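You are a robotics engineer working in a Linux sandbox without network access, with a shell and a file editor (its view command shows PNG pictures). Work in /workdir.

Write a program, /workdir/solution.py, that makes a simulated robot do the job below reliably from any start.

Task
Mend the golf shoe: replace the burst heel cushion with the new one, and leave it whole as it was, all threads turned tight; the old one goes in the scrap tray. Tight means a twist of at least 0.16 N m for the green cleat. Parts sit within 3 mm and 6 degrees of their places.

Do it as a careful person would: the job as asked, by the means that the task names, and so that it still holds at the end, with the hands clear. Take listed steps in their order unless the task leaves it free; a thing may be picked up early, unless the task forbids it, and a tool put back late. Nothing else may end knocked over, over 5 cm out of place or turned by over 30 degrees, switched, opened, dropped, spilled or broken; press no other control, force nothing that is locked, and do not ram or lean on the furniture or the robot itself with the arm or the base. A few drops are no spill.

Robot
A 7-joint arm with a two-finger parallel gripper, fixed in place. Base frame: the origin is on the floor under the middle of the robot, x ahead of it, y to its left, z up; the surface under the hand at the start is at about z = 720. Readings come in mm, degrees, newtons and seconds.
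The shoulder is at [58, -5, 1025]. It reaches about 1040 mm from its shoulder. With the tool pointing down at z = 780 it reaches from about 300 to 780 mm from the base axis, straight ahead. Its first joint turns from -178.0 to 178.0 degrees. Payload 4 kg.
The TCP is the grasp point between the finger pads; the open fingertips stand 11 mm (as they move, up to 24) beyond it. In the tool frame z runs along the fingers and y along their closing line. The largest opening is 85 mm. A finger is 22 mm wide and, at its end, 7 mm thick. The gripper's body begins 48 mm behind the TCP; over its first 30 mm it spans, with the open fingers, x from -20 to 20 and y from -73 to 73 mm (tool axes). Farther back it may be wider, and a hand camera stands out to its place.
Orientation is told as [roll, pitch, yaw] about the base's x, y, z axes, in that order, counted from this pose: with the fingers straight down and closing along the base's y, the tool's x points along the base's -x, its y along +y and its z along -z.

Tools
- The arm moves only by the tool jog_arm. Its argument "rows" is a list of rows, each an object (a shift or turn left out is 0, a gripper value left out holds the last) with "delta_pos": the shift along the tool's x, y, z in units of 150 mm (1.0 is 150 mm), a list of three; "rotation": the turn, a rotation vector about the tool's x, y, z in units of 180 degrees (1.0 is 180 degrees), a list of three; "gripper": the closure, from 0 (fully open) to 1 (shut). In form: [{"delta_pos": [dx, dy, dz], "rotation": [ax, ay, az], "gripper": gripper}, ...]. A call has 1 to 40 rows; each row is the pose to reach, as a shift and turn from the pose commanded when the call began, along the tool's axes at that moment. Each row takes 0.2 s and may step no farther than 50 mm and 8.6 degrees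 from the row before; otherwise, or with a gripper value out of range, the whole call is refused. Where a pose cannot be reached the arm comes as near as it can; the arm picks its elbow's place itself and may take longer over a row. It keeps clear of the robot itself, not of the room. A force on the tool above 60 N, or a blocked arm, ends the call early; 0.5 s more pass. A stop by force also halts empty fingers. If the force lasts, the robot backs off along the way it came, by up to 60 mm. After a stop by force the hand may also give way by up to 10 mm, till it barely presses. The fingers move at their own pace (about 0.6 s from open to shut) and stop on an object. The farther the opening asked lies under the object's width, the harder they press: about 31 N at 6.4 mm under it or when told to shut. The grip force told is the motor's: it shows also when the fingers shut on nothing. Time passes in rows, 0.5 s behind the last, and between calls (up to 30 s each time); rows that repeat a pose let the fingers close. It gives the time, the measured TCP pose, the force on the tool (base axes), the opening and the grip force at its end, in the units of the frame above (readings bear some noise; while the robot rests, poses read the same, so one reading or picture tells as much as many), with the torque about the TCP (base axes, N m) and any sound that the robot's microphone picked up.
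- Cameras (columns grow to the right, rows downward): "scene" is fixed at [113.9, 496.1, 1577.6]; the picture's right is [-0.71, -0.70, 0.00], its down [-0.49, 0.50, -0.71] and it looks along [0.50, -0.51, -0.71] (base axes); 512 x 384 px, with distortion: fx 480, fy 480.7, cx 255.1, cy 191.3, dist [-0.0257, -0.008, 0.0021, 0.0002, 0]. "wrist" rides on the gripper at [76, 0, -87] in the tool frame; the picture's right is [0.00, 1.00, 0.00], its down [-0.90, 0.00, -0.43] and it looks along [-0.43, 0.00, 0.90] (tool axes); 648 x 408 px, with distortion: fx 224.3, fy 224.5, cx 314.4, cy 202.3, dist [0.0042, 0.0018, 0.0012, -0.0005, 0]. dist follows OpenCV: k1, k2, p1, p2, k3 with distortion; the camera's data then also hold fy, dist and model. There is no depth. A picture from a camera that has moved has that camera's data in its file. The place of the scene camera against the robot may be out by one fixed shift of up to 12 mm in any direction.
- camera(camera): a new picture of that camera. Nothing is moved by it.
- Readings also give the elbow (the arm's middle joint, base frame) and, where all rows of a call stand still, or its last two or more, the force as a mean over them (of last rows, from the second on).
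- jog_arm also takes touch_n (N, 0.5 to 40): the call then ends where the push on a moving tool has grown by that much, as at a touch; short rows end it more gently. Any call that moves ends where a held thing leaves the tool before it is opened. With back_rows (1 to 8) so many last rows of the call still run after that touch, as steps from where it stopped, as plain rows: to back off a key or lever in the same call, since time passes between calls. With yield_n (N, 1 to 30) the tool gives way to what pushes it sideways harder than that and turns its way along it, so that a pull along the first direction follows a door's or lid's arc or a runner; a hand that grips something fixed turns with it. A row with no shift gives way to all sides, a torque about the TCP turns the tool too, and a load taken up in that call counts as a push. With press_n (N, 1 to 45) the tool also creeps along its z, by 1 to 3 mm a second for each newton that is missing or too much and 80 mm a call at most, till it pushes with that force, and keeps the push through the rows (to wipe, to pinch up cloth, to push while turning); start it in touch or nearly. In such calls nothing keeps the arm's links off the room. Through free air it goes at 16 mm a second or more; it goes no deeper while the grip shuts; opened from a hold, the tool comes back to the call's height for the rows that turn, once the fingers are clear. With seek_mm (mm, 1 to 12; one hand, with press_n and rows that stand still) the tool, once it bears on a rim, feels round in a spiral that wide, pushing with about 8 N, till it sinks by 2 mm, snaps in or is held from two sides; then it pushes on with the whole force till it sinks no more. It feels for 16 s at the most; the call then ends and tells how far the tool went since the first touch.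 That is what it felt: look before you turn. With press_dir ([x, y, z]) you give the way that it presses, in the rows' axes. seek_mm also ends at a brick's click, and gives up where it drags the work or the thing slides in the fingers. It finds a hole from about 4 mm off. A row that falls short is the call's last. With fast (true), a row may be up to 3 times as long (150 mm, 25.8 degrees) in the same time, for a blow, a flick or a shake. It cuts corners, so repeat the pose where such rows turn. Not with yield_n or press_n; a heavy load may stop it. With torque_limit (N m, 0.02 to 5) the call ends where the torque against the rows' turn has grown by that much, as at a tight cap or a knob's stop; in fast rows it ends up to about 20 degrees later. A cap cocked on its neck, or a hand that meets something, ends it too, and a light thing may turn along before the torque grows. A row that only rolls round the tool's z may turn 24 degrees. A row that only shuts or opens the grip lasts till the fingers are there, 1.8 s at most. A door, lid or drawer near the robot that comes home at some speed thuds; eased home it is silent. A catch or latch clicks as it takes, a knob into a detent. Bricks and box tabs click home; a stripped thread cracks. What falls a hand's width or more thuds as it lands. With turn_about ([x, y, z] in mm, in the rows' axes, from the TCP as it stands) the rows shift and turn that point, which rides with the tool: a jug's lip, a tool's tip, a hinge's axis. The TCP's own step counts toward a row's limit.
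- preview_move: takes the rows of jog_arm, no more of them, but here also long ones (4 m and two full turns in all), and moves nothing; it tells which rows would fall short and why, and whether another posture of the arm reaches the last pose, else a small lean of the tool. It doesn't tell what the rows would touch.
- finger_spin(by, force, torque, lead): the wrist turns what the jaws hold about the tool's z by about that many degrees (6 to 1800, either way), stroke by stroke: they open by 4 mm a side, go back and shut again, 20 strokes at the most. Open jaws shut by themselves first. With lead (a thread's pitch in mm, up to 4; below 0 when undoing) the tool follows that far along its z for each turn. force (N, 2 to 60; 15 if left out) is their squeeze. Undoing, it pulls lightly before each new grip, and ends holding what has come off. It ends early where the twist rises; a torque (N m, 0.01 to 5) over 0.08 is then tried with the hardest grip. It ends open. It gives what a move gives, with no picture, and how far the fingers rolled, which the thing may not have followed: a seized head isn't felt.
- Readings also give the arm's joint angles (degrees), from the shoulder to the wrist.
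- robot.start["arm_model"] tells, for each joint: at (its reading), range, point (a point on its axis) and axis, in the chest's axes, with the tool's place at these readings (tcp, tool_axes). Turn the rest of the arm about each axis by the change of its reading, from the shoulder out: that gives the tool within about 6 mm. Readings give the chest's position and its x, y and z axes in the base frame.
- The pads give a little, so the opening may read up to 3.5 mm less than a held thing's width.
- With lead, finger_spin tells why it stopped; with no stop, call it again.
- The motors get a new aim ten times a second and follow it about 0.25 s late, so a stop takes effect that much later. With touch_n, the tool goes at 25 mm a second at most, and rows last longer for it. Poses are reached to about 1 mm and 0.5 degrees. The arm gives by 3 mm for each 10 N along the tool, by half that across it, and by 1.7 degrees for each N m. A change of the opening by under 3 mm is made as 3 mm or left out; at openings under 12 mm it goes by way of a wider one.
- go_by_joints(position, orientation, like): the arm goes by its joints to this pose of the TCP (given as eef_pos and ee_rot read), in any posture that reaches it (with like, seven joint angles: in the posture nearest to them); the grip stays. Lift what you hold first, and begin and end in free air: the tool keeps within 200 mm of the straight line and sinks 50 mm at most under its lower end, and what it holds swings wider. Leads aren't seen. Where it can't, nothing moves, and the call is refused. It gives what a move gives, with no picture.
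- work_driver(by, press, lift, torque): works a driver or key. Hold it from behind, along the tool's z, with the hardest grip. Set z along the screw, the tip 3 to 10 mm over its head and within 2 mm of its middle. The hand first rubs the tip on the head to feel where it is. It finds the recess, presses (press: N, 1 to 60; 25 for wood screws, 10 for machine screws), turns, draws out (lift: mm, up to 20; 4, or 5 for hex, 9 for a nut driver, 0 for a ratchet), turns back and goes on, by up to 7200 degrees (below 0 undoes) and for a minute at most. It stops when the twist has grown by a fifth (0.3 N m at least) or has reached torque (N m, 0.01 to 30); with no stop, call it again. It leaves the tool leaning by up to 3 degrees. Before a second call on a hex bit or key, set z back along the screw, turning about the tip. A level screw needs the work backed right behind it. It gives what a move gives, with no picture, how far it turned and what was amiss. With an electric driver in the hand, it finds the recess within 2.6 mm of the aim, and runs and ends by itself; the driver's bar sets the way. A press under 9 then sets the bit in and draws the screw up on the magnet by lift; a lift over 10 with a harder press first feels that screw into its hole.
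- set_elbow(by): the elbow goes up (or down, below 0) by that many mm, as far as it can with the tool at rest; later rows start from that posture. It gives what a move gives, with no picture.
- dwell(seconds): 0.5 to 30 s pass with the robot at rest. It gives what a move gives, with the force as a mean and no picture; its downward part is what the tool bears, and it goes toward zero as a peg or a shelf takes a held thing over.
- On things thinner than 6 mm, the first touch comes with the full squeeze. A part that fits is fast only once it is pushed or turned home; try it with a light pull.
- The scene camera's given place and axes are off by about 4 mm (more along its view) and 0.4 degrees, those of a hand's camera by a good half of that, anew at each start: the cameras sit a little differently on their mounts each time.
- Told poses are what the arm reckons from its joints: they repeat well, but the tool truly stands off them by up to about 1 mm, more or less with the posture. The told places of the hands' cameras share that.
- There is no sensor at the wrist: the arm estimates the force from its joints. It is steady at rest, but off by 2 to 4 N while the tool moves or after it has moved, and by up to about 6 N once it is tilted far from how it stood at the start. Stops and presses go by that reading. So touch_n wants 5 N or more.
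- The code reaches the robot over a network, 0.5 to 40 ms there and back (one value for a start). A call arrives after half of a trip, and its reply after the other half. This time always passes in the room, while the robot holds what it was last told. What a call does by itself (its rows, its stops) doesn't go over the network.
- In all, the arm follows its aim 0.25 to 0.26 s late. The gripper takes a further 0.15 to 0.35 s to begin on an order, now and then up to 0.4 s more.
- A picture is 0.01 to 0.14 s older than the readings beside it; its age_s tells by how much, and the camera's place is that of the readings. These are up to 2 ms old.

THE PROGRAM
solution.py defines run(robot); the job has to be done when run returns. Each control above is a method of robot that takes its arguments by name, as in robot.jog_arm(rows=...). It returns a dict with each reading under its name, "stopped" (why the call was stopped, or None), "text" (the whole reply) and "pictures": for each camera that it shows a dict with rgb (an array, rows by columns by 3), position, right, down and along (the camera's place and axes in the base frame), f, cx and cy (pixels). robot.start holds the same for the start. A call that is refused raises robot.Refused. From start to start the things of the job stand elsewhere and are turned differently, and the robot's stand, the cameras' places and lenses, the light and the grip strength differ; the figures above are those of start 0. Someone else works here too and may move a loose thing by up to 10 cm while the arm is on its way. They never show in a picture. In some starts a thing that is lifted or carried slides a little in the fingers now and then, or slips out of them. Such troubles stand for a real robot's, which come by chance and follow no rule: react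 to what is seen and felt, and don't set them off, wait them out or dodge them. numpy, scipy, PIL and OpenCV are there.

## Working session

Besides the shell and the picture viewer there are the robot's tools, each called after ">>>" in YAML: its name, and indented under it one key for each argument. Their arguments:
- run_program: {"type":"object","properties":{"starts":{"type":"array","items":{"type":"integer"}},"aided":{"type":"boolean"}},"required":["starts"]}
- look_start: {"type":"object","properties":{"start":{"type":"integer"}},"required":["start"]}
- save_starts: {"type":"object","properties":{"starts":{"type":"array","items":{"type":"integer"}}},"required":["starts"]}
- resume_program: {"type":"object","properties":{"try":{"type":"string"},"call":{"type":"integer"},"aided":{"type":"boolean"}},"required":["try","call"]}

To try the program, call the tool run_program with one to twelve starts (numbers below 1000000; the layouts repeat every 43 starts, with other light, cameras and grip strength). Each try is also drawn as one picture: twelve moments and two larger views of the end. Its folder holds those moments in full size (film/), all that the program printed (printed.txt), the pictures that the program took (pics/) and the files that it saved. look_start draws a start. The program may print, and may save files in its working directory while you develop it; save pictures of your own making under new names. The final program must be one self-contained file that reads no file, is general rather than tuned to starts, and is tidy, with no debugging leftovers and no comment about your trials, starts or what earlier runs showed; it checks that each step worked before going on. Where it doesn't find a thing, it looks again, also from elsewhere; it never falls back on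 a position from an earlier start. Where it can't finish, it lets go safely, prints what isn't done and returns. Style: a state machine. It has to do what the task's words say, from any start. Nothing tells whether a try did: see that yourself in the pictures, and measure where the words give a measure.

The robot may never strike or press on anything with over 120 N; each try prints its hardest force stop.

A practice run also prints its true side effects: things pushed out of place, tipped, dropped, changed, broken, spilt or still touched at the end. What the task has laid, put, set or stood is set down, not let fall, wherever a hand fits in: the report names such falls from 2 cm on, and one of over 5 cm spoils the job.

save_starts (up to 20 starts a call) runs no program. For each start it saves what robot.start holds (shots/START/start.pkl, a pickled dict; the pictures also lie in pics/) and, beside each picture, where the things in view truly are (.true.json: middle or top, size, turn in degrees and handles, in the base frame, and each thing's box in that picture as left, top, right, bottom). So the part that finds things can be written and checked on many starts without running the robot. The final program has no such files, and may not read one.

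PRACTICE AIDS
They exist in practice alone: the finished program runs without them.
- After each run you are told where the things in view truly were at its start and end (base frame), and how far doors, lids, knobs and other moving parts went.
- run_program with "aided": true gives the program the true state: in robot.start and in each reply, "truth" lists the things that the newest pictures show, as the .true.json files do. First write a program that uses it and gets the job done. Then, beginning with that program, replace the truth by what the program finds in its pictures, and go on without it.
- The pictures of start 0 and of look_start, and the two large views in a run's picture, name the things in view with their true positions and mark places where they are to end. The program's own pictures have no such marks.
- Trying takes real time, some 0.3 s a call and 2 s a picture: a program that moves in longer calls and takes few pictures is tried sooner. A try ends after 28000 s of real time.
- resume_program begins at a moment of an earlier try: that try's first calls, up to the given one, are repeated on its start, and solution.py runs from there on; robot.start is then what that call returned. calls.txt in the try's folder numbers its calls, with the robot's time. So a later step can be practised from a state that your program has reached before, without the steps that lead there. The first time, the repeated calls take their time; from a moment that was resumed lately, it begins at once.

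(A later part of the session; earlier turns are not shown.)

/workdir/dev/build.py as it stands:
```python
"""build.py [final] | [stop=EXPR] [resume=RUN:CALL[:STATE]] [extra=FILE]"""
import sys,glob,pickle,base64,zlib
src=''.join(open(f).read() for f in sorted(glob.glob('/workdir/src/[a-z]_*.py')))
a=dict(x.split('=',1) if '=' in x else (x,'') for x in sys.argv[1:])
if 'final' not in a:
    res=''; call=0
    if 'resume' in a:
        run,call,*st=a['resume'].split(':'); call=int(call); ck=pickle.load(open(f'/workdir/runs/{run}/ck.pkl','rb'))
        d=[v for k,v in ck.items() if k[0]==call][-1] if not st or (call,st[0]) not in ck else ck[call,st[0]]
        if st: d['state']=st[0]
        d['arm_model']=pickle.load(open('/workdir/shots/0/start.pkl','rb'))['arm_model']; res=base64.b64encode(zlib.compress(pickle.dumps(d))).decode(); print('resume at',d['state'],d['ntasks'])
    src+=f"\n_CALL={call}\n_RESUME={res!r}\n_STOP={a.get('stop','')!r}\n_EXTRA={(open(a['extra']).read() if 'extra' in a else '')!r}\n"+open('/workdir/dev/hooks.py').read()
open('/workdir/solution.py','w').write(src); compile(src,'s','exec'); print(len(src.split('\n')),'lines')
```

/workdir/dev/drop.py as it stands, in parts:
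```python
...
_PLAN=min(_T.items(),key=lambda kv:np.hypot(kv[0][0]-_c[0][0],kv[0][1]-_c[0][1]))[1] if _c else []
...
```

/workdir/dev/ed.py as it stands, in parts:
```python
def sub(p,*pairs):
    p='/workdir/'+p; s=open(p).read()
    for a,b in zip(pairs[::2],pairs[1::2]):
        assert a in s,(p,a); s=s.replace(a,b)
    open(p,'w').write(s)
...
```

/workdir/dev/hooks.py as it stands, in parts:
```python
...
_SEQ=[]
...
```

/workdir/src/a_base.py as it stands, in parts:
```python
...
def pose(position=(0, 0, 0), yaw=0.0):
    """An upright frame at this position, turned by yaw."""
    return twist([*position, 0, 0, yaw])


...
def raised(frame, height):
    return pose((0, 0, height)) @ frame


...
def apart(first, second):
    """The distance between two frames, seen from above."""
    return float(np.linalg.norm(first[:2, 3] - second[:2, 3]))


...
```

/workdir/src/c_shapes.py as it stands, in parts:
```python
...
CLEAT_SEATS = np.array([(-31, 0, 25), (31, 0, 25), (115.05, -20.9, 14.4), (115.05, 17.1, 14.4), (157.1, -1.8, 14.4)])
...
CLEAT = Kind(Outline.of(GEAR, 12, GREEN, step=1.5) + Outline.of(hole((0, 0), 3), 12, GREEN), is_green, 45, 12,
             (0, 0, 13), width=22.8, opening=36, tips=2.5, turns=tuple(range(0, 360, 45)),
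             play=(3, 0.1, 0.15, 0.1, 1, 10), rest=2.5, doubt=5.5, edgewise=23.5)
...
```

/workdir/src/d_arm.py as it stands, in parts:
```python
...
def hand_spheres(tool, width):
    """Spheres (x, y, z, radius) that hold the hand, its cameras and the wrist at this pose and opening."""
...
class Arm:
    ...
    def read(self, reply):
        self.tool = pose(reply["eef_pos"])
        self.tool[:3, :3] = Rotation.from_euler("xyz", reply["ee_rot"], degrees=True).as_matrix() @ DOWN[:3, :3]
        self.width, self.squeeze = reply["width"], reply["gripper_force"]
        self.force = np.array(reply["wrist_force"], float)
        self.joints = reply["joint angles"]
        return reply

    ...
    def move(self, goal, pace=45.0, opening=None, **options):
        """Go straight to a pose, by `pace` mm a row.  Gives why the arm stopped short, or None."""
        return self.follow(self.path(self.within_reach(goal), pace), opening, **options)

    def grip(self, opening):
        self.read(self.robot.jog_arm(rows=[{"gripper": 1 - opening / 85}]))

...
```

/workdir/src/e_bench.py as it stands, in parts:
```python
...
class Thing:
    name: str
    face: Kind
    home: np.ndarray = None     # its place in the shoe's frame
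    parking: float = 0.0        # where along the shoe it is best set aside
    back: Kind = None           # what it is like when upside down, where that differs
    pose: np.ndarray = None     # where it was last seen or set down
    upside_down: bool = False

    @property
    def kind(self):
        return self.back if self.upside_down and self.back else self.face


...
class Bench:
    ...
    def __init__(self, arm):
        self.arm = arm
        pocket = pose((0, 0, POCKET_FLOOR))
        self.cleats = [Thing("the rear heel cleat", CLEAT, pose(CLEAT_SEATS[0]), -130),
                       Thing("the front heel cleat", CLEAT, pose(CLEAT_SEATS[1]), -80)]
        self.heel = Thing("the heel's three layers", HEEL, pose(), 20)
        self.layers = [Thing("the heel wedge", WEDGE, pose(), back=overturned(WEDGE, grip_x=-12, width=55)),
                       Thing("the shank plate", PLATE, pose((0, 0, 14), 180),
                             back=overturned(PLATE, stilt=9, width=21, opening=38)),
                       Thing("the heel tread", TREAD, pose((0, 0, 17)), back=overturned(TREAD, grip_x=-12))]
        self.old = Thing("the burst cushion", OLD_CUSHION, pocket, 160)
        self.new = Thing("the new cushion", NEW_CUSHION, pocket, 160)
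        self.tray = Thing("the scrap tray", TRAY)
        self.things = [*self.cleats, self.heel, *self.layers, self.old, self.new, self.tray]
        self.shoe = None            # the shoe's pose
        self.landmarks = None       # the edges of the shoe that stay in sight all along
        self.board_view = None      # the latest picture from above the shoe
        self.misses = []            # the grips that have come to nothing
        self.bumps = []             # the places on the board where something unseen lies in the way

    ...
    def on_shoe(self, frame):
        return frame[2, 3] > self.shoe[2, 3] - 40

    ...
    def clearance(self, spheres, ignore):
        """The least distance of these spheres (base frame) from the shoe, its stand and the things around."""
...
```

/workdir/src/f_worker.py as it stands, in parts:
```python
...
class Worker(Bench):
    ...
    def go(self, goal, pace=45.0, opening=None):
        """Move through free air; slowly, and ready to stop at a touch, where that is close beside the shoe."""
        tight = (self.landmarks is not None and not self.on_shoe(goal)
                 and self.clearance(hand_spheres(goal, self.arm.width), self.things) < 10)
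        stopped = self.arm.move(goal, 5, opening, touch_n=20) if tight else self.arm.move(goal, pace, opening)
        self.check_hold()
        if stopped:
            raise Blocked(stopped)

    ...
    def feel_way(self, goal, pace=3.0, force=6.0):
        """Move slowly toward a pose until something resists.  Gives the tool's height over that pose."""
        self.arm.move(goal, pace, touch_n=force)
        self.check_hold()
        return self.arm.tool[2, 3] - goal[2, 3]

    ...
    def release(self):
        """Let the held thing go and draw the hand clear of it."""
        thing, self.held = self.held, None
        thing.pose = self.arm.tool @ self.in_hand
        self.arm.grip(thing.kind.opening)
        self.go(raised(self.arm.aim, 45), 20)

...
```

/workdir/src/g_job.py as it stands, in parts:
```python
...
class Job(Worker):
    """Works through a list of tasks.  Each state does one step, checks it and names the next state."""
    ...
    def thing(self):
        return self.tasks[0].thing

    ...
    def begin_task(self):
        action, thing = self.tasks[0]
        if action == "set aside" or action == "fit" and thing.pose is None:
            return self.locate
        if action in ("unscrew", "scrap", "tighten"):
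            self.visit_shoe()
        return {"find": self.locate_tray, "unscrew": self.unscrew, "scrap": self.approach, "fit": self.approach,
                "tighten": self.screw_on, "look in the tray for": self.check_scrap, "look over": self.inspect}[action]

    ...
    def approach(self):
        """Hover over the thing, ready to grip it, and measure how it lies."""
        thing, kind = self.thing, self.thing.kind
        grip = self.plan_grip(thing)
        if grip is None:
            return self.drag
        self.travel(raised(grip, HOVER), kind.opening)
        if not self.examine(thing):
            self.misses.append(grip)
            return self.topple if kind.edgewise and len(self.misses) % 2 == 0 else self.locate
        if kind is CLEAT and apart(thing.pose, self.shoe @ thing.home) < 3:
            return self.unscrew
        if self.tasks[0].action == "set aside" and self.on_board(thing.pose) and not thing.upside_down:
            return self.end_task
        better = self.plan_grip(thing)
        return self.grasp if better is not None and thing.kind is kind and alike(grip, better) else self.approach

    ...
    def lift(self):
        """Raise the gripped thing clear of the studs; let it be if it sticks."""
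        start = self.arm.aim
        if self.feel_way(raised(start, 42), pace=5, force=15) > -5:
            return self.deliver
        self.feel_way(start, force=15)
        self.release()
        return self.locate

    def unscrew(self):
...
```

```bash
cd /workdir/runs/031_start28 && cut -c1-260 log.txt | sed -n 25,110p; ls pics | head -40
```

```text
      bundle [5, 5, 5, 5] [ 1.38  1.76 -0.24 -0.03  0.26 -0.11] shoe [633.29 214.99 860.55] -90.14 miss 0.06
== begin_task the scrap tray (call 16, real 60)
== locate_tray the scrap tray (call 16, real 60)
17 29s jog 1  [633.  214.2 965.8] [-0.5 -0.1 89.6] F [-0.4  2.  -1.2] w 0.0 25.7 q37 33 -98 
18 31s jog 6  [613.3 -52.6 976.4] [ 0.   0.1 90. ] F [-0.4  0.1 -0.5] w 0.0 25.7 q37 33 -70 
19 picture
      spot r260 n1 L None
20 33s jog 5  [542.7 148.7 975.7] [-0.1  0.3 89.9] F [0.1 0.5 0.4] w 0.0 25.7 q37 34 -92 
21 picture
      spot r260 n1 L None
22 35s jog 6  [586.5 395.2 975. ] [ 0.   0.4 90. ] F [ 0.4  0.6 -0.1] w 0.0 25.8 q37 30 -119 
23 picture
      spot r260 n1 L [-235.95   24.5  -131.     -0.     -0.     -0.12] sup 0.92 seen 0.91
== end_task the scrap tray (call 23, real 75)
== begin_task the rear heel cleat (call 23, real 75)
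24 37s jog 6  [633.2 165.8 965.6] [ 0.1 -0.3 90.1] F [-0.3  0.6 -0.4] w 85.1 0.0 q37 31 -93 
25 picture
      watch_shoe True [632.99 215.09 860.55] -90.15
== unscrew the rear heel cleat (call 25, real 79)
26 39s jog 2  [633.  246.3 933.9] [ 0.   0.  89.7] F [-0.2  0.3 -0.3] w 35.6 0.1 q37 31 -101 
27 40s jog 5 {'touch_n': 6.0} [633.7 246.1 912. ] [ 0.1 -0.1 89.8] F [ 0.1  0.4 -0.3] w 35.6 0.1 q37 30 -100 
28 picture
      spot r4 n1 A [-32.14   0.38  24.03   0.23  -0.3    5.52] sup 1.00 seen 1.00
29 118s fin 0 {'by': -1800, 'lead': -1.25, 'torque': 0.6} [633.3 246.2 915.7] [-0.4 -0.4 19.8] F [0.1 0.4 0.2] w 34.7 0.1 q37 -37 161  fingers rolled: -1010.0 strokes: 6
30 136s fin 0 {'by': -1800, 'lead': -1.25, 'torque': 0.6} [632.8 245.4 920.8] [-0.4 -0.4 19.8] F [ 0.7  0.6 -0.8] w 22.9 32.0 q37 -37 161 it has come off its thread and is still held fingers rolled: -180.0 strokes: 2
== lift the rear heel cleat (call 30, real 383)
31 139s jog 9 {'touch_n': 15} [632.6 246.  963.9] [-0.3 -0.4 19.8] F [-0.2  0.9 -0.6] w 22.9 0.5 q37 -38 162 
== recover the rear heel cleat (call 31, real 388)
32 140s jog 1  [632.6 246.1 963.9] [-0.4 -0.4 19.8] F [-0.2  0.8 -0.4] w 36.4 0.0 q37 -38 162 
33 141s jog 3  [ 632.6  246.  1008.6] [-0.3 -0.4 19.8] F [ 0.4  0.3 -0.8] w 36.4 0.1 q37 -38 164 
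== locate the rear heel cleat (call 33, real 391)
        T new cushion [ 224.    20.6 -122.5] -178.0 0
        T orange heel wedge [-0.9  1.   7.5] -90.0 0
        T grey shank plate [21.1  1.1 20.5] -90.0 0
        T black heel tread [-0.9  1.  21.5] -90.0 0
        T green cleat [115.1 -20.7  21.5] -90.0 0
        T green cleat [115.   17.3  21.5] -90.0 0
        T green cleat [157.1  -1.6  21.5] -90.0 0
        T green cleat [-30.9  -0.1  34.5] 20.0 0
        T green cleat [31.1  0.1 31.5] -90.0 0
        T golf shoe [ 64.1   0.2 -47.5] -90.0 0
        T scrap tray [-235.    24.4 -118.5] -90.0 0
34 146s jog 20  [633.  209.7 990.2] [  -0.1   -0.6 -108.9] F [-0.1  0.3  0.4] w 84.8 0.1 q37 -13 46 
35 150s jog 20  [632.8 173.7 970. ] [  0.1   0.  122. ] F [-0.3  1.5  0.4] w 84.8 0.0 q37 14 -69 
36 152s jog 5  [633.3 165.8 965.8] [-0.1 -0.1 90.1] F [-0.1  0.2 -0.6] w 84.8 0.1 q37 21 -97 
37 152s jog 1  [632.5 165.  965.5] [-0.1 -0.1 90.3] F [-0.1  0.5 -1.1] w 84.8 0.0 q37 21 -97 
38 picture
      watch_shoe True [633.19 215.15 860.55] -90.15
      spot r110 n1 A [-46.24   0.05  14.31   0.87   4.76  25.49] sup 0.83 seen 1.00
      spot r110 n1 A [-33.08  -0.07  26.16   0.1    0.24  25.39] sup 0.97 seen 1.00
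      spot r110 n1 A [-22.23  -0.22  36.07  -0.63  -3.14  25.44] sup 0.94 seen 1.00
      spot r110 n1 A [-7.3  -0.6  49.86 -3.2  -7.15 26.89] sup 0.75 seen 1.00
== approach the rear heel cleat (call 38, real 405)
39 156s jog 4  [633.8 248.  965.8] [ 0.1  0.5 70.1] F [ 0.5  0.  -0.9] w 36.0 0.0 q37 25 -124 
40 156s jog 1  [633.4 248.7 958.2] [ 0.  -0.1 70.2] F [ 0.2  0.5 -1.5] w 36.0 0.1 q37 25 -124 
41 157s jog 2  [588.2 227.  982.7] [-0.1 -0.2 70.2] F [-0.6  0.4  0.6] w 36.0 0.1 q37 25 -122 
42 picture
43 158s jog 2  [633.6 248.2 959.1] [ 0.1  0.  70.2] F [0.6 0.3 0.3] w 36.0 0.2 q37 25 -124 
44 picture
      spot r25 n2 U [-31.41   0.17  26.97  -0.    -0.    25.47] sup 0.98 seen 0.60
      spot r25 n2 A [-31.17   0.08  27.15  -0.43  -0.67  25.46] sup 0.98 seen 0.60
== unscrew the rear heel cleat (call 44, real 413)
45 160s jog 4  [633.1 246.2 934.1] [ 0.2  0.  89.8] F [ 0.1  0.8 -0.3] w 36.0 0.1 q37 20 -105 
46 161s jog 5 {'touch_n': 6.0} [633.1 246.3 912. ] [ 0.2 -0.1 89.7] F [-0.3  0.1  0. ] w 36.0 0.0 q37 20 -105 
47 picture
      spot r4 n1 A [-32.54   0.03  26.46  -0.19   0.27  25.58] sup 0.97 seen 1.00
48 196s fin 0 {'by': -1800, 'lead': -1.25, 'torque': 0.6} [632.6 246.  913.2] [   0.3   -0.4 -135.7] F [-0.7  0.  -1. ] w 34.7 0.1 q37 -8 18 it turns too hard, or the strokes slip, at about 0.54 N m fingers rolled: -296.0 strokes: 4
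49 248s fin 0 {'by': -1800, 'lead': -1.25, 'torque': 0.6} [632.9 246.3 914.2] [   0.3   -0.3 -110.6] F [1.  0.8 0.8] w 35.6 0.0 q37 -12 41 it turns too hard, or the strokes slip, at about 0.52 N m fingers rolled: -346.0 strokes: 5
50 286s fin 0 {'by': -1800, 'lead': -1.25, 'torque': 0.6} [633.1 245.9 915.1] [  0.   -0.9 -37.7] F [0.7 0.5 0.8] w 35.6 0.0 q37 -27 107 it turns too hard, or the strokes slip, at about 0.53 N m fingers rolled: -214.0 strokes: 4
51 348s fin 0 {'by': -1800, 'lead': -1.25, 'torque': 0.6} [632.8 246.2 916.8] [-0.2 -0.5 21.3] F [-0.4 -0.1  0.2] w 36.0 0.1 q37 -39 162  fingers rolled: -600.0 strokes: 4
== locate the rear heel cleat (call 51, real 877)
        T new cushion [ 224.1   20.4 -122.5] -178.0 0
        T orange heel wedge [-0.9  0.8  7.5] -90.0 0
        T grey shank plate [21.1  0.9 20.5] -90.0 0
        T black heel tread [-0.9  0.8 21.5] -90.0 0
        T green cleat [115.2 -20.9  21.5] -90.0 0
        T green cleat [115.1  17.1  21.5] -90.0 0
        T green cleat [157.2  -0.8  21.5] -90.0 0
        T green cleat [-30.9  -0.3  34.5] 23.0 0
        T green cleat [31.1 -0.1 31.5] -90.0 0
        T golf shoe [ 64.1  -0.  -47.5] -90.0 0
        T scrap tray [-234.9   24.2 -118.6] -90.0 0
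52 349s jog 2  [632.4 246.5 965.4] [-0.2 -0.5 21.3] F [-0.7  1.3 -0.2] w 36.0 0.0 q37 -39 163 
53 353s jog 20  [633.7 244.  970.8] [  -0.2   -0.3 -108.4] F [-0.5  1.7 -0.6] w 36.0 0.1 q37 -14 44 
54 358s jog 20  [633.9 240.7 975.3] [ -0.1  -0.1 122.4] F [-0.9  1.  -0.7] w 36.0 0.0 q37 12 -76 
55 359s jog 5  [634.  240.2 976.5] [ 0.   0.1 89.6] F [-0.1  1.1  1.5] w 36.0 0.1 q37 19 -106 
000_scene.json
000_scene.png
000_wrist.json
000_wrist.png
003_wrist.json
003_wrist.png
005_wrist.json
005_wrist.png
008_wrist.json
008_wrist.png
010_wrist.json
010_wrist.png
012_wrist.json
012_wrist.png
023_wrist.json
023_wrist.png
026_wrist.json
026_wrist.png
028_wrist.json
028_wrist.png
030_wrist.json
030_wrist.png
034_wrist.json
034_wrist.png
047_wrist.json
047_wrist.png
052_wrist.json
052_wrist.png
054_wrist.json
054_wrist.png
057_wrist.json
057_wrist.png
070_wrist.json
070_wrist.png
072_wrist.json
072_wrist.png
074_wrist.json
074_wrist.png
077_wrist.json
077_wrist.png
```

```bash
cd /workdir/runs/031_start28 && grep -nE "^==|fin 0|green cleat \[ *-3|reach|is_at" log.txt | cut -c1-260 | sed -n 20,110p
```

```text
95:== locate the rear heel cleat (call 51, real 877)
103:        T green cleat [-30.9  -0.3  34.5] 23.0 0
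166:== approach the rear heel cleat (call 89, real 978)
175:== unscrew the rear heel cleat (call 95, real 988)
180:99 459s fin 0 {'by': -1800, 'lead': -1.25, 'torque': 0.6} [632.6 246.  913.6] [   0.2    0.2 -107.4] F [0.5 1.9 0.9] w 34.7 0.0 q37 -20 41 it turns too hard, or the strokes slip, at about 0.54 N m fingers rolled: -303.0 strokes: 4
181:100 492s fin 0 {'by': -1800, 'lead': -1.25, 'torque': 0.6} [632.5 245.9 914.1] [   0.2    0.1 -104.8] F [1.2 1.2 0.2] w 36.0 0.1 q37 -18 44 it turns too hard, or the strokes slip, at about 0.52 N m fingers rolled: -143.0 strokes: 4
182:101 543s fin 0 {'by': -1800, 'lead': -1.25, 'torque': 0.6} [632.6 246.5 914.6] [   0.2    0.2 -110.1] F [-0.5  1.   1.7] w 35.6 0.0 q37 -14 41 it turns too hard, or the strokes slip, at about 0.51 N m fingers rolled: -317.0 strokes: 5
183:102 611s fin 0 {'by': -1800, 'lead': -1.25, 'torque': 0.6} [632.  245.7 916.5] [ 0.7  0.2 19.3] F [ 0.3  0.6 -0.1] w 36.0 0.1 q37 -40 160  fingers rolled: -670.0 strokes: 5
184:== locate the rear heel cleat (call 102, real 1475)
192:        T green cleat [-30.8  -1.6  34.5] 22.0 0
207:== approach the rear heel cleat (call 108, real 1493)
216:== unscrew the rear heel cleat (call 114, real 1503)
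221:118 674s fin 0 {'by': -1800, 'lead': -1.25, 'torque': 0.6} [632.4 246.2 915.2] [  0.1   0.  -37.2] F [-2.   1.7  1.1] w 34.7 0.1 q37 -29 108 it turns too hard, or the strokes slip, at about 0.54 N m fingers rolled: -374.0 strokes: 4
222:119 737s fin 0 {'by': -1800, 'lead': -1.25, 'torque': 0.6} [632.6 246.4 916.9] [ 0.4  0.  22. ] F [0.2 0.6 1.1] w 36.0 0.1 q37 -40 163  fingers rolled: -600.0 strokes: 4
223:120 783s fin 0 {'by': -1800, 'lead': -1.25, 'torque': 0.6} [632.2 246.7 917.7] [  -0.3    0.1 -105.1] F [0.4 0.6 0.7] w 34.7 0.2 q37 -13 46 it turns too hard, or the strokes slip, at about 0.50 N m fingers rolled: -193.0 strokes: 4
224:121 851s fin 0 {'by': -1800, 'lead': -1.25, 'torque': 0.6} [631.8 245.8 919.4] [  -0.8   -0.2 -120.8] F [-0.1  0.8  0.1] w 36.0 0.1 q37 -9 32 it turns too hard, or the strokes slip, at about 0.53 N m fingers rolled: -504.0 strokes: 6
225:== locate the rear heel cleat (call 121, real 1973)
233:        T green cleat [-30.8  -2.   34.5] 21.0 0
295:== approach the rear heel cleat (call 158, real 2061)
304:== unscrew the rear heel cleat (call 164, real 2070)
309:168 972s fin 0 {'by': -1800, 'lead': -1.25, 'torque': 0.6} [632.  247.2 913.7] [   0.4    0.8 -115.1] F [-0.5  1.2 -0.1] w 35.3 0.0 q37 -16 35 it turns too hard, or the strokes slip, at about 0.51 N m fingers rolled: -493.0 strokes: 5
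310:169 1008s fin 0 {'by': -1800, 'lead': -1.25, 'torque': 0.6} [631.7 245.9 914.4] [  0.7  -0.1 -32.5] F [-0.2  0.4  0.6] w 34.7 0.1 q37 -31 111 it turns too hard, or the strokes slip, at about 0.55 N m fingers rolled: -224.0 strokes: 4
311:170 1072s fin 0 {'by': -1800, 'lead': -1.25, 'torque': 0.6} [631.8 246.2 916. ] [ 0.   0.3 16.2] F [0.3 1.3 0.7] w 35.6 0.1 q37 -39 157  fingers rolled: -590.0 strokes: 4
312:171 1115s fin 0 {'by': -1800, 'lead': -1.25, 'torque': 0.6} [631.6 246.5 916.5] [  0.   -0.4 -66.2] F [ 1.2  0.5 -0.5] w 36.0 0.0 q37 -21 81 it turns too hard, or the strokes slip, at about 0.50 N m fingers rolled: -238.0 strokes: 4
313:== locate the rear heel cleat (call 171, real 2517)
321:        T green cleat [-31.5  -3.6  34.5] 172.0 0
335:== approach the rear heel cleat (call 176, real 2530)
344:== grasp the rear heel cleat (call 182, real 2540)
350:== lift the rear heel cleat (call 186, real 2547)
352:== deliver the rear heel cleat (call 187, real 2552)
353:== park the rear heel cleat (call 187, real 2552)
362:== end_task the rear heel cleat (call 194, real 2569)
363:== begin_task the front heel cleat (call 194, real 2569)
369:== unscrew the front heel cleat (call 198, real 2574)
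374:202 1231s fin 0 {'by': -1800, 'lead': -1.25, 'torque': 0.6} [632.4 184.5 916.7] [-0.4 -0.1 20.3] F [-0.8  1.8  0.5] w 34.7 0.0 q37 -42 163  fingers rolled: -1010.0 strokes: 6
375:203 1250s fin 0 {'by': -1800, 'lead': -1.25, 'torque': 0.6} [632.5 184.9 922.8] [-0.4 -0.4 20.1] F [ 0.2  1.7 -1. ] w 22.9 32.7 q37 -42 163 it has come off its thread and is still held fingers rolled: -180.0 strokes: 2
376:== lift the front heel cleat (call 203, real 2898)
378:== deliver the front heel cleat (call 204, real 2902)
379:== park the front heel cleat (call 204, real 2902)
388:== end_task the front heel cleat (call 211, real 2924)
389:== begin_task the heel's three layers (call 211, real 2924)
390:== locate the heel's three layers (call 211, real 2924)
402:== locate_heel the heel's three layers (call 211, real 2925)
410:== approach the heel's three layers (call 216, real 2935)
417:== grasp the heel's three layers (call 222, real 2941)
423:== lift the heel's three layers (call 226, real 2950)
425:== deliver the heel's three layers (call 227, real 2960)
426:== park the heel's three layers (call 227, real 2960)
436:== check_bare the heel's three layers (call 235, real 3000)
443:== end_task the heel's three layers (call 239, real 3006)
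444:== begin_task the burst cushion (call 239, real 3006)
449:== approach the burst cushion (call 242, real 3010)
456:== grasp the burst cushion (call 248, real 3017)
462:== lift the burst cushion (call 252, real 3025)
464:== deliver the burst cushion (call 253, real 3030)
465:== scrap the burst cushion (call 253, real 3030)
477:== check_scrap the burst cushion (call 263, real 3063)
483:== end_task the burst cushion (call 267, real 3071)
484:== begin_task the new cushion (call 267, real 3071)
485:== locate the new cushion (call 267, real 3071)
508:== approach the new cushion (call 274, real 3088)
517:== grasp the new cushion (call 280, real 3098)
523:== lift the new cushion (call 284, real 3106)
525:== recover the new cushion (call 285, real 3110)
528:== locate the new cushion (call 287, real 3114)
546:== approach the new cushion (call 292, real 3124)
555:== grasp the new cushion (call 298, real 3132)
561:== lift the new cushion (call 302, real 3140)
563:== deliver the new cushion (call 303, real 3144)
564:== park the new cushion (call 303, real 3144)
566:== recover the new cushion (call 304, real 3147)
569:== locate the new cushion (call 306, real 3149)
591:== approach the new cushion (call 314, real 3166)
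600:== grasp the new cushion (call 320, real 3176)
606:== lift the new cushion (call 324, real 3185)
608:== deliver the new cushion (call 325, real 3190)
609:== park the new cushion (call 325, real 3190)
621:== approach the new cushion (call 335, real 3233)
623:337 1424s jog 20  [502.  458.8 965.1] [ 0.1 -7.2 74. ] F [-0.4  1.2  1.6] w 46.4 0.1 q37 -103 175  out of reach, approached as far as the arm can: row 18 (row 18: joint 7 at its end (1 is at the shoulder); short by 0.0 mm and 3.0 degrees)
624:== back_off the new cushion (call 337, real 3240)
625:338 1424s jog 3  [502.3 458.3 978.5] [ 0.1 -7.2 74. ] F [0.  1.1 1.5] w 46.4 0.1 q37 -111 176  out of reach, approached as far as the arm can: row 1 (row 1: joint 7 at its end (1 is at the shoulder); short by 22.0 mm and 0.0 degrees)
631:== begin_task the new cushion (call 342, real 3263)
632:== approach the new cushion (call 342, real 3263)
641:== grasp the new cushion (call 348, real 3274)
647:== lift the new cushion (call 352, real 3283)
649:== deliver the new cushion (call 353, real 3288)
650:== insert the new cushion (call 353, real 3288)
652:== recover the new cushion (call 354, real 3291)
655:== locate the new cushion (call 356, real 3294)
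674:== approach the new cushion (call 360, real 3302)
683:== grasp the new cushion (call 366, real 3312)
```

```bash
cd /workdir && grep -hE "fin 0" runs/030_start861/log.txt runs/030_start868/log.txt | cut -c1-260; cat dev/mkdrop.py; cat dev/hooks.py
```

```text
"""mkdrop.py 'START:action/thing/where,...' ... -> dev/drop.py (staged drops, practice only)"""
import sys,glob,json
T={}
for a in sys.argv[1:]:
    s,plan=a.split(':')
    for f in glob.glob(f'/workdir/shots/{int(s)%43}/**/*.true.json',recursive=True):
        j=json.load(open(f)); j=j if isinstance(j,list) else j.get('things',j)
        for t in j:
            if t['name']=='new cushion' and 'centre' in t: T[tuple(t['centre'][:2])]=[p.split('/') for p in plan.split(',') if p]
open('/workdir/dev/drop.py','w').write(f'_T={T!r}\n'+'''
_c=[t['centre'] for t in _JOB.robot.truth if t['name']=='new cushion' and 'centre' in t]
_PLAN=min(_T.items(),key=lambda kv:np.hypot(kv[0][0]-_c[0][0],kv[0][1]-_c[0][1]))[1] if _c else []
def _follow(self,poses,opening=None,_f=Arm.follow,**o):
    j=_JOB
    for p in _PLAN:
        if j.held and p[0] in j.tasks[0].action and p[1] in j.held.name and not o:
            for k,fr in enumerate(poses):
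                x,y,z=apply(inverse(j.shoe),fr[:3,3]); w=p[2]; val=float(w[1:]); x0,y0,z0=apply(inverse(j.shoe),(poses[k-1] if k else self.aim)[:3,3])
                a,b={'y':(y0,y),'z':(z0,z),'x':(x0,x)}[w[0]]
                if (a-val)*(b-val)<0:
                    _PLAN.remove(p); mid=fr.copy(); mid[:3,3]+=(( poses[k-1] if k else self.aim)[:3,3]-fr[:3,3])*(b-val)/(b-a)
                    _f(self,poses[:k]+[mid]); j.robot.say('STAGED DROP',p,apply(inverse(j.shoe),mid[:3,3])); _SEQ.append('DROP')
                    return _f(self,[mid]+poses[k:],min(85,j.held.kind.opening+10))
    return _f(self,poses,opening,**o)
Arm.follow=_follow
''')
print(len(T))


# ======== development hooks ========
import pickle as _pk, base64 as _b64, time as _tm, zlib as _zl
np.set_printoptions(precision=2,suppress=True,linewidth=220)
_T0=_tm.time()
class _Spy:
    def __init__(s,r): s.r=r; s.start=r.start; s.Refused=r.Refused; s.n=_CALL; s.truth=r.start.get('truth'); s.log=open('log.txt','w'); s.clock=0
    def say(s,*a):
        print(*a,file=s.log); s.log.flush()
    def __getattr__(s,name):
        def call(**kw):
            s.n+=1
            try: rep=getattr(s.r,name)(**kw)
            except s.r.Refused as e:
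                s.say(s.n,name,'REFUSED',e,str(kw)[:300]); raise
            if rep.get('truth'): s.truth=rep['truth']
            if 'eef_pos' in rep:
                s.clock=rep['clock']
                o={k:v for k,v in kw.items() if k not in('rows','like','position','orientation')}
                extra=[l for l in rep['text'].split('\n') if not l.startswith(('clock','eef_pos','ee_rot','wrist_force','ft_torque','width','gripper_force','joint','elbow','chest','mean force','stopped')) and l.strip()]
                st=str(rep['stopped'] or '').replace('the force on the tool changed by as much as was asked; the commanded pose now lies on the row\'s line, as far along as the tool got','TOUCH')
                s.say(s.n,f"{rep['clock']:.0f}s",name[:3],len(kw.get('rows',[])),o or '',np.array(rep['eef_pos']),np.array(rep['ee_rot']),'F',np.array(rep['wrist_force']),'w',rep['width'],rep['gripper_force'],'q37',round(rep['joint angles'][2]),round(rep['joint angles'][6]),st,*extra)
            return rep
        return call
_META={}
def _look(self,_f=Arm.look):
    v=_f(self); _META[self.robot.n]=dict(tool=v.tool,camera=v.camera,width=v.width,truth=self.robot.truth,shoe=getattr(_JOB,'shoe',None),in_hand=_JOB.in_hand); _pk.dump(_META,open('meta.pkl','wb')); self.robot.say(self.robot.n,'picture'); return v
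Arm.look=_look
def _rel(job,fr): return untwist(inverse(job.shoe)@fr)
def _wrapfn(name,fmt):
    f=globals()[name]
    def g(*a,**k):
        r=f(*a,**k); t=fmt(r,*a,**k)
        if t: _JOB.robot.say('     ',name,t)
        return r
    globals()[name]=g
_wrapfn('spot',lambda r,kind,view,around,radius,spread=LEVEL,taken=(),leniency=0: None if radius==14 or radius in(110,3) and r is None or radius==3 and kind is CLEAT else f"r{radius} n{len(view)} {'LUA'[(LEVEL,UPRIGHT,ASLANT).index(spread)]} "+('None' if r is None else f"{_rel(_JOB,r.pose)} sup {r.support:.2f} seen {r.seen:.2f}"))
_wrapfn('bundle',lambda r,v,s,*a: f"{[len(x) for x in s]} {untwist(r[0])} shoe {r[1][:3,3]} {heading(r[1]):.2f} miss {r[2]:.2f}")
def _wrapm(name,fmt):
    f=getattr(Job,name)
    def g(self,*a,**k):
        r=f(self,*a,**k); self.robot.say('     ',name,fmt(self,r)); return r
    setattr(Job,name,g)
_wrapm('watch_shoe',lambda j,r:f"{r} {j.shoe[:3,3]} {heading(j.shoe):.2f}")
_wrapm('see_hold',lambda j,r:f"{r} {untwist(DOWN@j.in_hand@pose(yaw=180))}")
_wrapm('tell_face',lambda j,r:f'{j.thing.upside_down} {_rel(j,r)}')
_wrapm('feel_top',lambda j,r:f'{r:.2f}')
_STATES=[n for n in 'find_shoe measure_shoe begin_task end_task unscrew locate recover approach grasp park scrap check_scrap insert check_seat screw_on tighten inspect split drag lift back_off deliver topple turn_over locate_heel locate_tray postpone tip_over check_bare'.split() if hasattr(Job,n)]
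_SEQ=[]
def _dump(job,name):
    return dict(state=name,call=job.robot.n,mount=job.arm.mount,aim=job.arm.aim,shoe=job.shoe,landmarks=job.landmarks and job.landmarks.fields(),in_hand=job.in_hand,ntasks=len(job.tasks),tasks=[(a,job.things.index(t)) for a,t in job.tasks],poses=[t.pose for t in job.things],held=job.held is not None,ud=[t.upside_down for t in job.things])
_CK={}
def _state(name):
    f=getattr(Job,name)
    def g(self):
        what=self.thing.name if self.tasks else ''
        self.robot.say(f"== {name} {what} (call {self.robot.n}, real {_tm.time()-_T0:.0f})")
        if name not in('locate_heel','locate_tray','grasp','end_task','begin_task','lift','deliver','check_seat','measure_shoe'): _SEQ.append(name[:3] if name in('approach','park','insert','unscrew','locate','screw_on') else name)
        if name=='end_task': _SEQ.append('|')
        _CK[self.robot.n,name]=_dump(self,name); _pk.dump(_CK,open('ck.pkl','wb'))
        if name in('inspect','locate','split','drag','topple','tip_over') and self.robot.truth:
            for t in self.robot.truth:
                if 'centre' in t and self.shoe is not None and t['name'] not in('leaflet','golf shoe board'): self.robot.say('        T',t['name'],apply(inverse(self.shoe),t['centre']).round(1),t['yaw'],t['tilt'])
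        if _tm.time()-_T0>5000: _SEQ.append('TIMEOUT'); return None
        if _STOP and eval(_STOP,dict(name=name,n=len(self.tasks))): return None
        return f(self)
    g.__name__=name; setattr(Job,name,g)
for _n in _STATES: _state(_n)
def run(robot):
    global _JOB
    spy=_Spy(robot)
    if _RESUME:
        d=_pk.loads(_zl.decompress(_b64.b64decode(_RESUME))); st=dict(robot.dwell(seconds=0.5)); spy.n+=1
        st['pictures']=robot.camera(camera='wrist')['pictures']; spy.n+=1; st['arm_model']=d['arm_model']; spy.start=st
        _JOB=job=Job(spy); job.arm.mount=d['mount']; job.arm.aim=d['aim']; job.shoe=d['shoe']; job.landmarks=Outline(*d['landmarks']); job.in_hand=d['in_hand']
        job.tasks=[Task(a,job.things[i]) for a,i in d['tasks']]; job.held=job.thing if d['held'] else None
        for c,p in zip(job.things,d['poses']): c.pose=p
        for c,p in zip(job.things,d.get('ud',[])): c.upside_down=p
        job.board_view=job.arm.look(); job.find_shoe=getattr(job,d['state'])
    else: _JOB=job=Job(spy)
    if _EXTRA: exec(_EXTRA,globals())
    try: job.run()
    except Exception:
        import traceback; spy.say(traceback.format_exc()); print(traceback.format_exc()[-600:])
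    print(' '.join(_SEQ),f'real {_tm.time()-_T0:.0f}')grep: runs/030_start861/log.txt: No such file or directory
grep: runs/030_start868/log.txt: No such file or directory
```

```bash
cd /workdir && cp -r src bak/src_031 && cat dev/ed.py && python3 - <<'EOF'
exec(open('dev/ed.py').read())
sub('src/f_worker.py','''        tight = (self.landmarks is not None and not self.on_shoe(goal)
                 and self.clearance(hand_spheres(goal, self.arm.width), self.things) < 10)
''','''        heights = np.arange(0, max(self.arm.aim[2, 3] - goal[2, 3], 1), 20)
        spheres = np.vstack([hand_spheres(raised(goal, height), self.arm.width) for height in heights])
        tight = self.landmarks is not None and not self.on_shoe(goal) and self.clearance(spheres, self.things) < 10
''')
sub('src/e_bench.py','''    upside_down: bool = False
''','''    upside_down: bool = False
    threaded: bool = False      # it has to be unscrewed before it can be lifted
''','''pose(CLEAT_SEATS[0]), -130),''','''pose(CLEAT_SEATS[0]), -130, threaded=True),''','''pose(CLEAT_SEATS[1]), -80)]''','''pose(CLEAT_SEATS[1]), -80, threaded=True)]''')
sub('src/g_job.py','''        if kind is CLEAT and apart(thing.pose, self.shoe @ thing.home) < 3:
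''','''        if thing.threaded and apart(thing.pose, self.shoe @ thing.home) < 3:
''','''        self.feel_way(start, force=15)
        self.release()
''','''        self.feel_way(start, force=15)
        self.held.threaded = self.held.kind is CLEAT
        self.release()
''','''            return self.locate
        for _ in range(4):
''','''            return self.locate
        cleat.threaded = False
        for _ in range(4):
''','''            return self.locate
        for _ in range(3):
            if "torque"''','''            return self.locate
        self.thing.threaded = True
        for _ in range(3):
            if "torque"''')
EOF
diff -r src bak/src_031; grep -n "def \|^class\|^[A-Z_]* = " src/c_shapes.py | head -80
```

```text
def sub(p,*pairs):
    p='/workdir/'+p; s=open(p).read()
    for a,b in zip(pairs[::2],pairs[1::2]):
        assert a in s,(p,a); s=s.replace(a,b)
    open(p,'w').write(s)
def between(p,a,b,new):
    p='/workdir/'+p; s=open(p).read(); i=s.index(a); j=s.index(b,i); open(p,'w').write(s[:i]+new+s[j:])
diff -r src/e_bench.py bak/src_031/e_bench.py
22d21
<     threaded: bool = False      # it has to be unscrewed before it can be lifted
77,78c76,77
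<         self.cleats = [Thing("the rear heel cleat", CLEAT, pose(CLEAT_SEATS[0]), -130, threaded=True),
<                        Thing("the front heel cleat", CLEAT, pose(CLEAT_SEATS[1]), -80, threaded=True)]
---
>         self.cleats = [Thing("the rear heel cleat", CLEAT, pose(CLEAT_SEATS[0]), -130),
>                        Thing("the front heel cleat", CLEAT, pose(CLEAT_SEATS[1]), -80)]
diff -r src/f_worker.py bak/src_031/f_worker.py
23,25c23,24
<         heights = np.arange(0, max(self.arm.aim[2, 3] - goal[2, 3], 1), 20)
<         spheres = np.vstack([hand_spheres(raised(goal, height), self.arm.width) for height in heights])
<         tight = self.landmarks is not None and not self.on_shoe(goal) and self.clearance(spheres, self.things) < 10
---
>         tight = (self.landmarks is not None and not self.on_shoe(goal)
>                  and self.clearance(hand_spheres(goal, self.arm.width), self.things) < 10)
diff -r src/g_job.py bak/src_031/g_job.py
229c229
<         if thing.threaded and apart(thing.pose, self.shoe @ thing.home) < 3:
---
>         if kind is CLEAT and apart(thing.pose, self.shoe @ thing.home) < 3:
282d281
<         self.held.threaded = self.held.kind is CLEAT
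290d288
<         cleat.threaded = False
381d378
<         self.thing.threaded = True
8:STUDS = [(-31.0, 0.0), (31.0, 0.0)]
9:STUD_TIP = 33.5
10:CLEAT_SEATS = np.array([(-31, 0, 25), (31, 0, 25), (115.05, -20.9, 14.4), (115.05, 17.1, 14.4), (157.1, -1.8, 14.4)])
11:POCKET_FLOOR = -5.0
14:HEEL_EDGE = curve([(44, 29.6), (30, 29.1), (15, 28.6), (0, 28.1), (-12, 27.2), (-21.9, 25.4), (-30.9, 21.8),
17:SEAT_EDGE = curve([(76, 39.1), (60, 37.2), (45, 36.1), (30, 35.3), (15, 34.8), (0, 34.3), (-12, 33.5), (-22.2, 31.7),
21:LAYER = np.vstack([HEEL_EDGE, [(45.6, -24.7), (45.6, 28)]])
22:SHANK = np.vstack([LAYER[:-1], [(45.6, -10.7), (89, -10.7), (89, 10.7), (45.6, 10.7)], LAYER[-1:]])
23:TOOTH = [(8.6, -2.9, 0), (12.2, -1.5, 0), (12.2, 1.5, 0), (8.6, 2.9, 0)]
24:GEAR = np.vstack([apply(pose(yaw=45 * i), TOOTH)[:, :2] for i in range(8)])
27:def heel_rim(z, tone, drop=0.0):
31:def breast(z, tone, drop=0.0):
37:def stud_holes(z, tone):
41:def is_green(r, g, b):
45:def is_blue(r, g, b):
49:def is_brown(r, g, b):
53:def is_red(r, g, b):
57:def is_orange(r, g, b):
61:def is_grey(r, g, b):
65:def is_dark(r, g, b):
70:class Kind:
90:    def tone(self):
94:    def size(self):
98:def cushion_kind(tone, colour):
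104:def overturned(kind, stilt=0.0, **traits):
110:CLEAT = Kind(Outline.of(GEAR, 12, GREEN, step=1.5) + Outline.of(hole((0, 0), 3), 12, GREEN), is_green, 45, 12,
113:HEEL = Kind(heel_rim(25, DARK, 10) + breast(25, DARK, 10), is_dark, 360, 25, (-18, 65, 30), width=57.2, grip_x=10,
115:WEDGE = Kind(Outline.of(LAYER, 14, ORANGE, 14), is_orange, 360, 14, (-18, 22, 30), width=57.2, grip_x=10)
116:TREAD = Kind(Outline.of(LAYER, 8, DARK, 8), is_dark, 360, 8, (-18, 22, 30), width=55, grip_x=10, tips=3.5,
119:PLATE = Kind(Outline.of(-SHANK, 3, STEEL, 3), is_grey, 360, 3, (-65, 18, 30), width=11.5, opening=24, grip_x=-64,
121:NEW_CUSHION = cushion_kind(BLUE, is_blue)
122:OLD_CUSHION = cushion_kind(BROWN, is_brown)
123:TRAY = Kind(Outline.of(rounded_box(110, 90, 9), 24, RED, drop=22, step=3), is_red, 180, 24, (-14, 14, 52))
124:TRAY_WALLS = [(pose((0, y, 0)), -50, 50, 2) for y in (-43, 43)] + [(pose((x, 0, 0), 90), -40, 40, 2) for x in (-53, 53)]
125:TRAY_FLOOR = 4.0
127:WAIST = (Outline.of(SEAT_EDGE, 0, LIGHT, closed=False)
136:def spot(kind, views, around, radius, spread=LEVEL, taken=(), leniency=0.0):
158:def has_colour(kind, view, frame):
164:def find_cleat_pattern(view, seat_level):
189:def sight_cleats(view, shoe, radius):
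201:def bundle(views, sightings, shoe, spread):
210:    def misses(values):
```

```bash
cd /workdir && head -c 900 dev/drop.py; echo; ls shots | tr '\n' ' '; grep -n "STAGED" runs/031_start28/log.txt; cat runs/031_start28/printed.txt | tail -5; grep -nE "^== drag|force" runs/031_start28/log.txt | cut -c1-250 | head
```

```text
_T={(609.0, -248.0): [['set', 'TREAD', '-']], (554.0, -215.0): [['fit', 'TREAD', '-']], (636.0, -122.0): [['set', 'TREAD', '-']], (653.0, -9.0): [['fit', 'TREAD', '-']], (664.0, -374.0): [['set', 'TREAD', '-']], (700.0, -117.0): [['fit', 'TREAD', '-']], (582.0, -325.0): [], (726.0, -102.0): [['fit', 'new', 'z60']], (669.0, -54.0): [['unscrew', 'front', 'y-60']], (586.0, -391.0): [['scrap', 'burst', 'x-60']]}

_c=[t['centre'] for t in _JOB.robot.truth if t['name']=='new cushion' and 'centre' in t]
_PLAN=min(_T.items(),key=lambda kv:np.hypot(kv[0][0]-_c[0][0],kv[0][1]-_c[0][1]))[1] if _c else []
def _follow(self,poses,opening=None,_f=Arm.follow,**o):
    j=_JOB
    for p in _PLAN:
        if j.held and p[0] in j.tasks[0].action and p[1] in j.held.name and not o:
            for k,fr in enumerate(poses):
                x,y,z=apply(inverse(j.shoe),fr[:3,3]); w=p[2]; val=float(w[1:]); x0,y0,
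0 1 10 11 12 13 14 15 16 17 18 19 2 20 21 22 23 24 25 26 27 28 29 3 30 31 32 33 34 35 36 37 38 39 4 5 6 7 8 9 find_shoe | uns recover loc app uns loc app uns loc app uns loc app uns loc app par | uns par | loc app par check_bare | app scrap check_scrap | loc app recover loc app par recover loc app par app back_off app ins recover loc app ins | app TREADONLY ins par app loc split loc app | loc app drag back_off loc app drag loc app | loc app par app loc app | app ins | app ins | app ins | real 4154
872:== drag the shank plate (call 456, real 3600)
888:460 1602s jog 6  [572.3 204.3 865.7] [  -2.5   53.9 -179.8] F [-5.   2.1  0.2] w 0.0 1.8 q37 74 -90 stopped in row 6: the force on the tool passed its limit at 73 N (the readings are from after the stop); the commanded pose is now the measured on
920:== drag the shank plate (call 470, real 3635)
```

```bash
cd /workdir && tail -n +3 dev/drop.py | tail -25; sed -n 866,925p runs/031_start28/log.txt | cut -c1-240
```

```text
_c=[t['centre'] for t in _JOB.robot.truth if t['name']=='new cushion' and 'centre' in t]
_PLAN=min(_T.items(),key=lambda kv:np.hypot(kv[0][0]-_c[0][0],kv[0][1]-_c[0][1]))[1] if _c else []
def _follow(self,poses,opening=None,_f=Arm.follow,**o):
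    j=_JOB
    for p in _PLAN:
        if j.held and p[0] in j.tasks[0].action and p[1] in j.held.name and not o:
            for k,fr in enumerate(poses):
                x,y,z=apply(inverse(j.shoe),fr[:3,3]); w=p[2]; val=float(w[1:]); x0,y0,z0=apply(inverse(j.shoe),(poses[k-1] if k else self.aim)[:3,3])
                a,b={'y':(y0,y),'z':(z0,z),'x':(x0,x)}[w[0]]
                if (a-val)*(b-val)<0:
                    _PLAN.remove(p); mid=fr.copy(); mid[:3,3]+=(( poses[k-1] if k else self.aim)[:3,3]-fr[:3,3])*(b-val)/(b-a)
                    _f(self,poses[:k]+[mid]); j.robot.say('STAGED DROP',p,apply(inverse(j.shoe),mid[:3,3])); _SEQ.append('DROP')
                    return _f(self,[mid]+poses[k:],min(85,j.held.kind.opening+10))
    return _f(self,poses,opening,**o)
Arm.follow=_follow
def _grasp(self,_f=Job.grasp):
    for p in _PLAN:
        if p[1]=='TREAD' and self.thing is self.heel and p[0] in self.tasks[0].action:
            _PLAN.remove(p); _SEQ.append('TREADONLY'); keep=HEEL.tips; HEEL.tips=18.5
            try: r=_f(self)
            finally: HEEL.tips=keep
            if self.held: self.in_hand=self.in_hand@pose((0,0,15.5))
            return r
    return _f(self)
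_grasp.__name__='grasp'; Job.grasp=_grasp
      spot r260 n1 A [  10.75  -95.23 -115.13  -13.95  -21.91 -174.37] sup 0.97 seen 1.00
455 1591s jog 4  [538.9 266.6 975. ] [ 0.1  0.1 90.2] F [-0.2  0.5  1.6] w 84.8 0.1 q37 5 -116 
456 picture
      spot r25 n2 A [  12.54  -95.72 -111.23  -10.94  -24.31 -174.68] sup 0.94 seen 1.00
      tell_face False [  12.68  -95.76 -111.37  -11.35  -24.7  -174.5 ]
== approach the shank plate (call 456, real 3600)
== drag the shank plate (call 456, real 3600)
        T new cushion [-0.6 -1.4  3.5] 91.0 0
        T orange heel wedge [  -6.9  -99.3 -114.6] -114.0 18
        T grey shank plate [  34.2  -91.5 -108.6] -87.0 18
        T black heel tread [ 103.  -129.6 -126.5] -91.0 0
        T green cleat [115.4 -20.7  21.5] -89.0 0
        T green cleat [114.5  17.3  21.5] -89.0 0
        T green cleat [156.4  -1.8  21.5] -89.0 0
        T green cleat [ -50.  -130.2 -124.6] 174.0 0
        T green cleat [   7.  -130.4 -124.6] -45.0 0
        T burst heel cushion [-236.5   25.3 -118.6] -15.0 0
        T golf shoe [ 64.4  -0.5 -47.5] -89.0 0
        T scrap tray [-234.5   24.3 -118.6] -90.0 0
457 1594s jog 1  [ 538.7  267.6 1020.2] [ 0.1  0.1 90.3] F [1.  0.2 1. ] w 84.8 0.0 q37 6 -117 
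458 1598s jog 15  [ 572.8  203.9 1010.2] [   0.1    0.  -177.5] F [0.4 1.2 1.6] w 84.8 0.0 q37 -15 -25 
459 1600s jog 8  [571.8 205.1 964.8] [  -0.4   49.9 -177.7] F [ 0.   1.2 -2.2] w 0.0 23.6 q37 73 -98 
460 1602s jog 6  [572.3 204.3 865.7] [  -2.5   53.9 -179.8] F [-5.   2.1  0.2] w 0.0 1.8 q37 74 -90 stopped in row 6: the force on the tool passed its limit at 73 N (the readings are from after the stop); the commanded pose is now the measu
== back_off the shank plate (call 460, real 3615)
461 1603s jog 3  [573.9 204.  966.7] [  -2.6   53.5 -179.8] F [-0.1  2.3 -1.8] w 0.0 0.1 q37 78 -92  stops so far: 1, the hardest at 73 N
462 1605s jog 3  [ 573.7  203.9 1071.9] [  -2.6   53.6 -180. ] F [ 0.4  0.7 -1. ] w 0.0 0.1 q37 56 -87  stops so far: 1, the hardest at 73 N
463 1609s go_ 0  [ 504.7  155.2 1070. ] [ 0.   0.1 90.1] F [-0.6  0.8  0.2] w 0.0 0.0 q37 -4 -110  stops so far: 1, the hardest at 73 N
464 1612s jog 4  [634.5 165.3 966.4] [ 0.2  0.  90.2] F [0.3 1.5 0.3] w 85.1 0.0 q37 -2 -106  stops so far: 1, the hardest at 73 N
465 1612s jog 1  [634.4 165.3 966.3] [ 0.2  0.  90.2] F [0.3 1.6 0.3] w 85.1 0.0 q37 -2 -106  stops so far: 1, the hardest at 73 N
466 picture
      watch_shoe True [633.61 216.53 860.55] -89.84
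== begin_task the shank plate (call 466, real 3628)
== locate the shank plate (call 466, real 3628)
        T new cushion [-0.5  0.4  3.5] 90.0 0
        T orange heel wedge [  -5.8  -98.6 -114.6] -114.0 18
        T grey shank plate [  35.3  -90.7 -108.5] -88.0 18
        T black heel tread [ 104.2 -128.9 -126.5] -91.0 0
        T green cleat [115.5 -20.9  21.5] -89.0 0
        T green cleat [114.6  17.1  21.5] -89.0 0
        T green cleat [156.5  -1.1  21.5] -89.0 0
        T green cleat [ -48.8 -129.5 -124.6] 174.0 0
        T green cleat [   8.2 -129.6 -124.6] -45.0 0
        T burst heel cushion [-235.4   26.1 -118.6] -15.0 0
        T golf shoe [ 64.5   0.2 -47.5] -89.0 0
        T scrap tray [-233.4   25.1 -118.6] -90.0 0
467 1614s jog 3  [537.9 195.8 976.1] [-0.4 -0.1 90.2] F [-0.5  2.3  0.5] w 85.1 0.1 q37 -4 -114  stops so far: 1, the hardest at 73 N
468 picture
      spot r260 n1 A [  14.2   -94.41 -112.    -13.94  -20.73 -175.04] sup 0.90 seen 1.00
      spot r260 n1 A [  14.44  -94.4  -111.04  -14.4   -22.21 -174.73] sup 0.93 seen 1.00
469 1616s jog 2  [538.5 265.3 975.9] [ 0.   0.  90.2] F [0.4 1.3 0.9] w 85.1 0.1 q37 -4 -120  stops so far: 1, the hardest at 73 N
470 picture
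      spot r25 n2 A [  14.39  -94.55 -110.32  -13.47  -24.07 -174.5 ] sup 0.92 seen 1.00
      tell_face False [  14.37  -94.57 -110.5   -13.43  -24.74 -174.39]
== approach the shank plate (call 470, real 3635)
== drag the shank plate (call 470, real 3635)
        T new cushion [-0.5  0.4  3.5] 90.0 0
        T orange heel wedge [  -5.8  -98.6 -114.6] -114.0 18
        T grey shank plate [  35.3  -90.7 -108.5] -88.0 18
        T black heel tread [ 104.2 -128.9 -126.5] -91.0 0
        T green cleat [115.5 -20.9  21.5] -89.0 0
```

```bash
cd /workdir && python3 - <<'EOF'
exec(open('dev/ed.py').read())
sub('src/f_worker.py','''        heights = np.arange(0, max(self.arm.aim[2, 3] - goal[2, 3], 1), 20)
        spheres = np.vstack([hand_spheres(raised(goal, height), self.arm.width) for height in heights])
        tight = self.landmarks is not None and not self.on_shoe(goal) and self.clearance(spheres, self.things) < 10
''','''        tight = (self.landmarks is not None and goal[2, 3] < self.shoe[2, 3]
                 and self.clearance(hand_spheres(goal, self.arm.width), self.things) < 10)
''')
EOF
python3 dev/mkdrop.py 28:unscrew/LIFT/8 3:unscrew/LIFT/14 6:unscrew/TIGHTPULL/0 7:fit/INSERT/0 11:fit/INSERT/0 12:unscrew/LIFT/20 
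cat >> dev/drop.py <<'EOF'
def _lift(self,_f=Job.lift):
    for p in _PLAN:
        if p[1]=='LIFT' and self.thing.kind is CLEAT:
            _PLAN.remove(p); _SEQ.append('LIFTDROP'); self.arm.move(raised(self.arm.aim,float(p[2])),5); self.arm.grip(30); self.arm.grip(36); raise Lost
    return _f(self)
_lift.__name__='lift'; Job.lift=_lift
def _uns(self,_f=Job.unscrew):
    for p in _PLAN:
        if p[1]=='TIGHTPULL':
            _PLAN.remove(p); _SEQ.append('TIGHTPULL'); self.thing.threaded=False; return self.locate
    return _f(self)
_uns.__name__='unscrew'; Job.unscrew=_uns
def _fw(self,goal,pace=3.0,force=6.0,_f=Job.feel_way):
    for p in _PLAN:
        if p[1]=='INSERT' and pace==2.5 and self.held and self.held.kind is CLEAT:
            _PLAN.remove(p); _SEQ.append('INSDROP'); self.arm.grip(36); raise Lost
    return _f(self,goal,pace,force)
Job.feel_way=_fw
_ANY=[p[1] for p in _PLAN]
if 'INSERT' not in _ANY: _STOP="name=='begin_task' and n<=10"
EOF
grep -n "Task(" src/g_job.py | head; python3 dev/build.py extra=dev/drop.py
```

```text
6
18:        self.tasks = [Task("find", self.tray), *(Task("unscrew", cleat) for cleat in self.cleats),
19:                      Task("set aside", self.heel), Task("scrap", self.old),
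20:                      Task("fit", self.new), Task("fit", self.heel),
21:                      *(Task(action, cleat) for action in ("fit", "tighten") for cleat in self.cleats[::-1]),
22:                      Task("look in the tray for", self.old), Task("look over", self.heel)]
159:        tasks = [Task("set aside", layer) for layer in self.layers[::-1]]
164:                tasks += [Task("fit", layer) for layer in self.layers]
1782 lines
```

```bash
cd /workdir && sed -i 's/n<=10"/n<=11"/' dev/drop.py && python3 dev/build.py extra=dev/drop.py
```

```text
1782 lines
```

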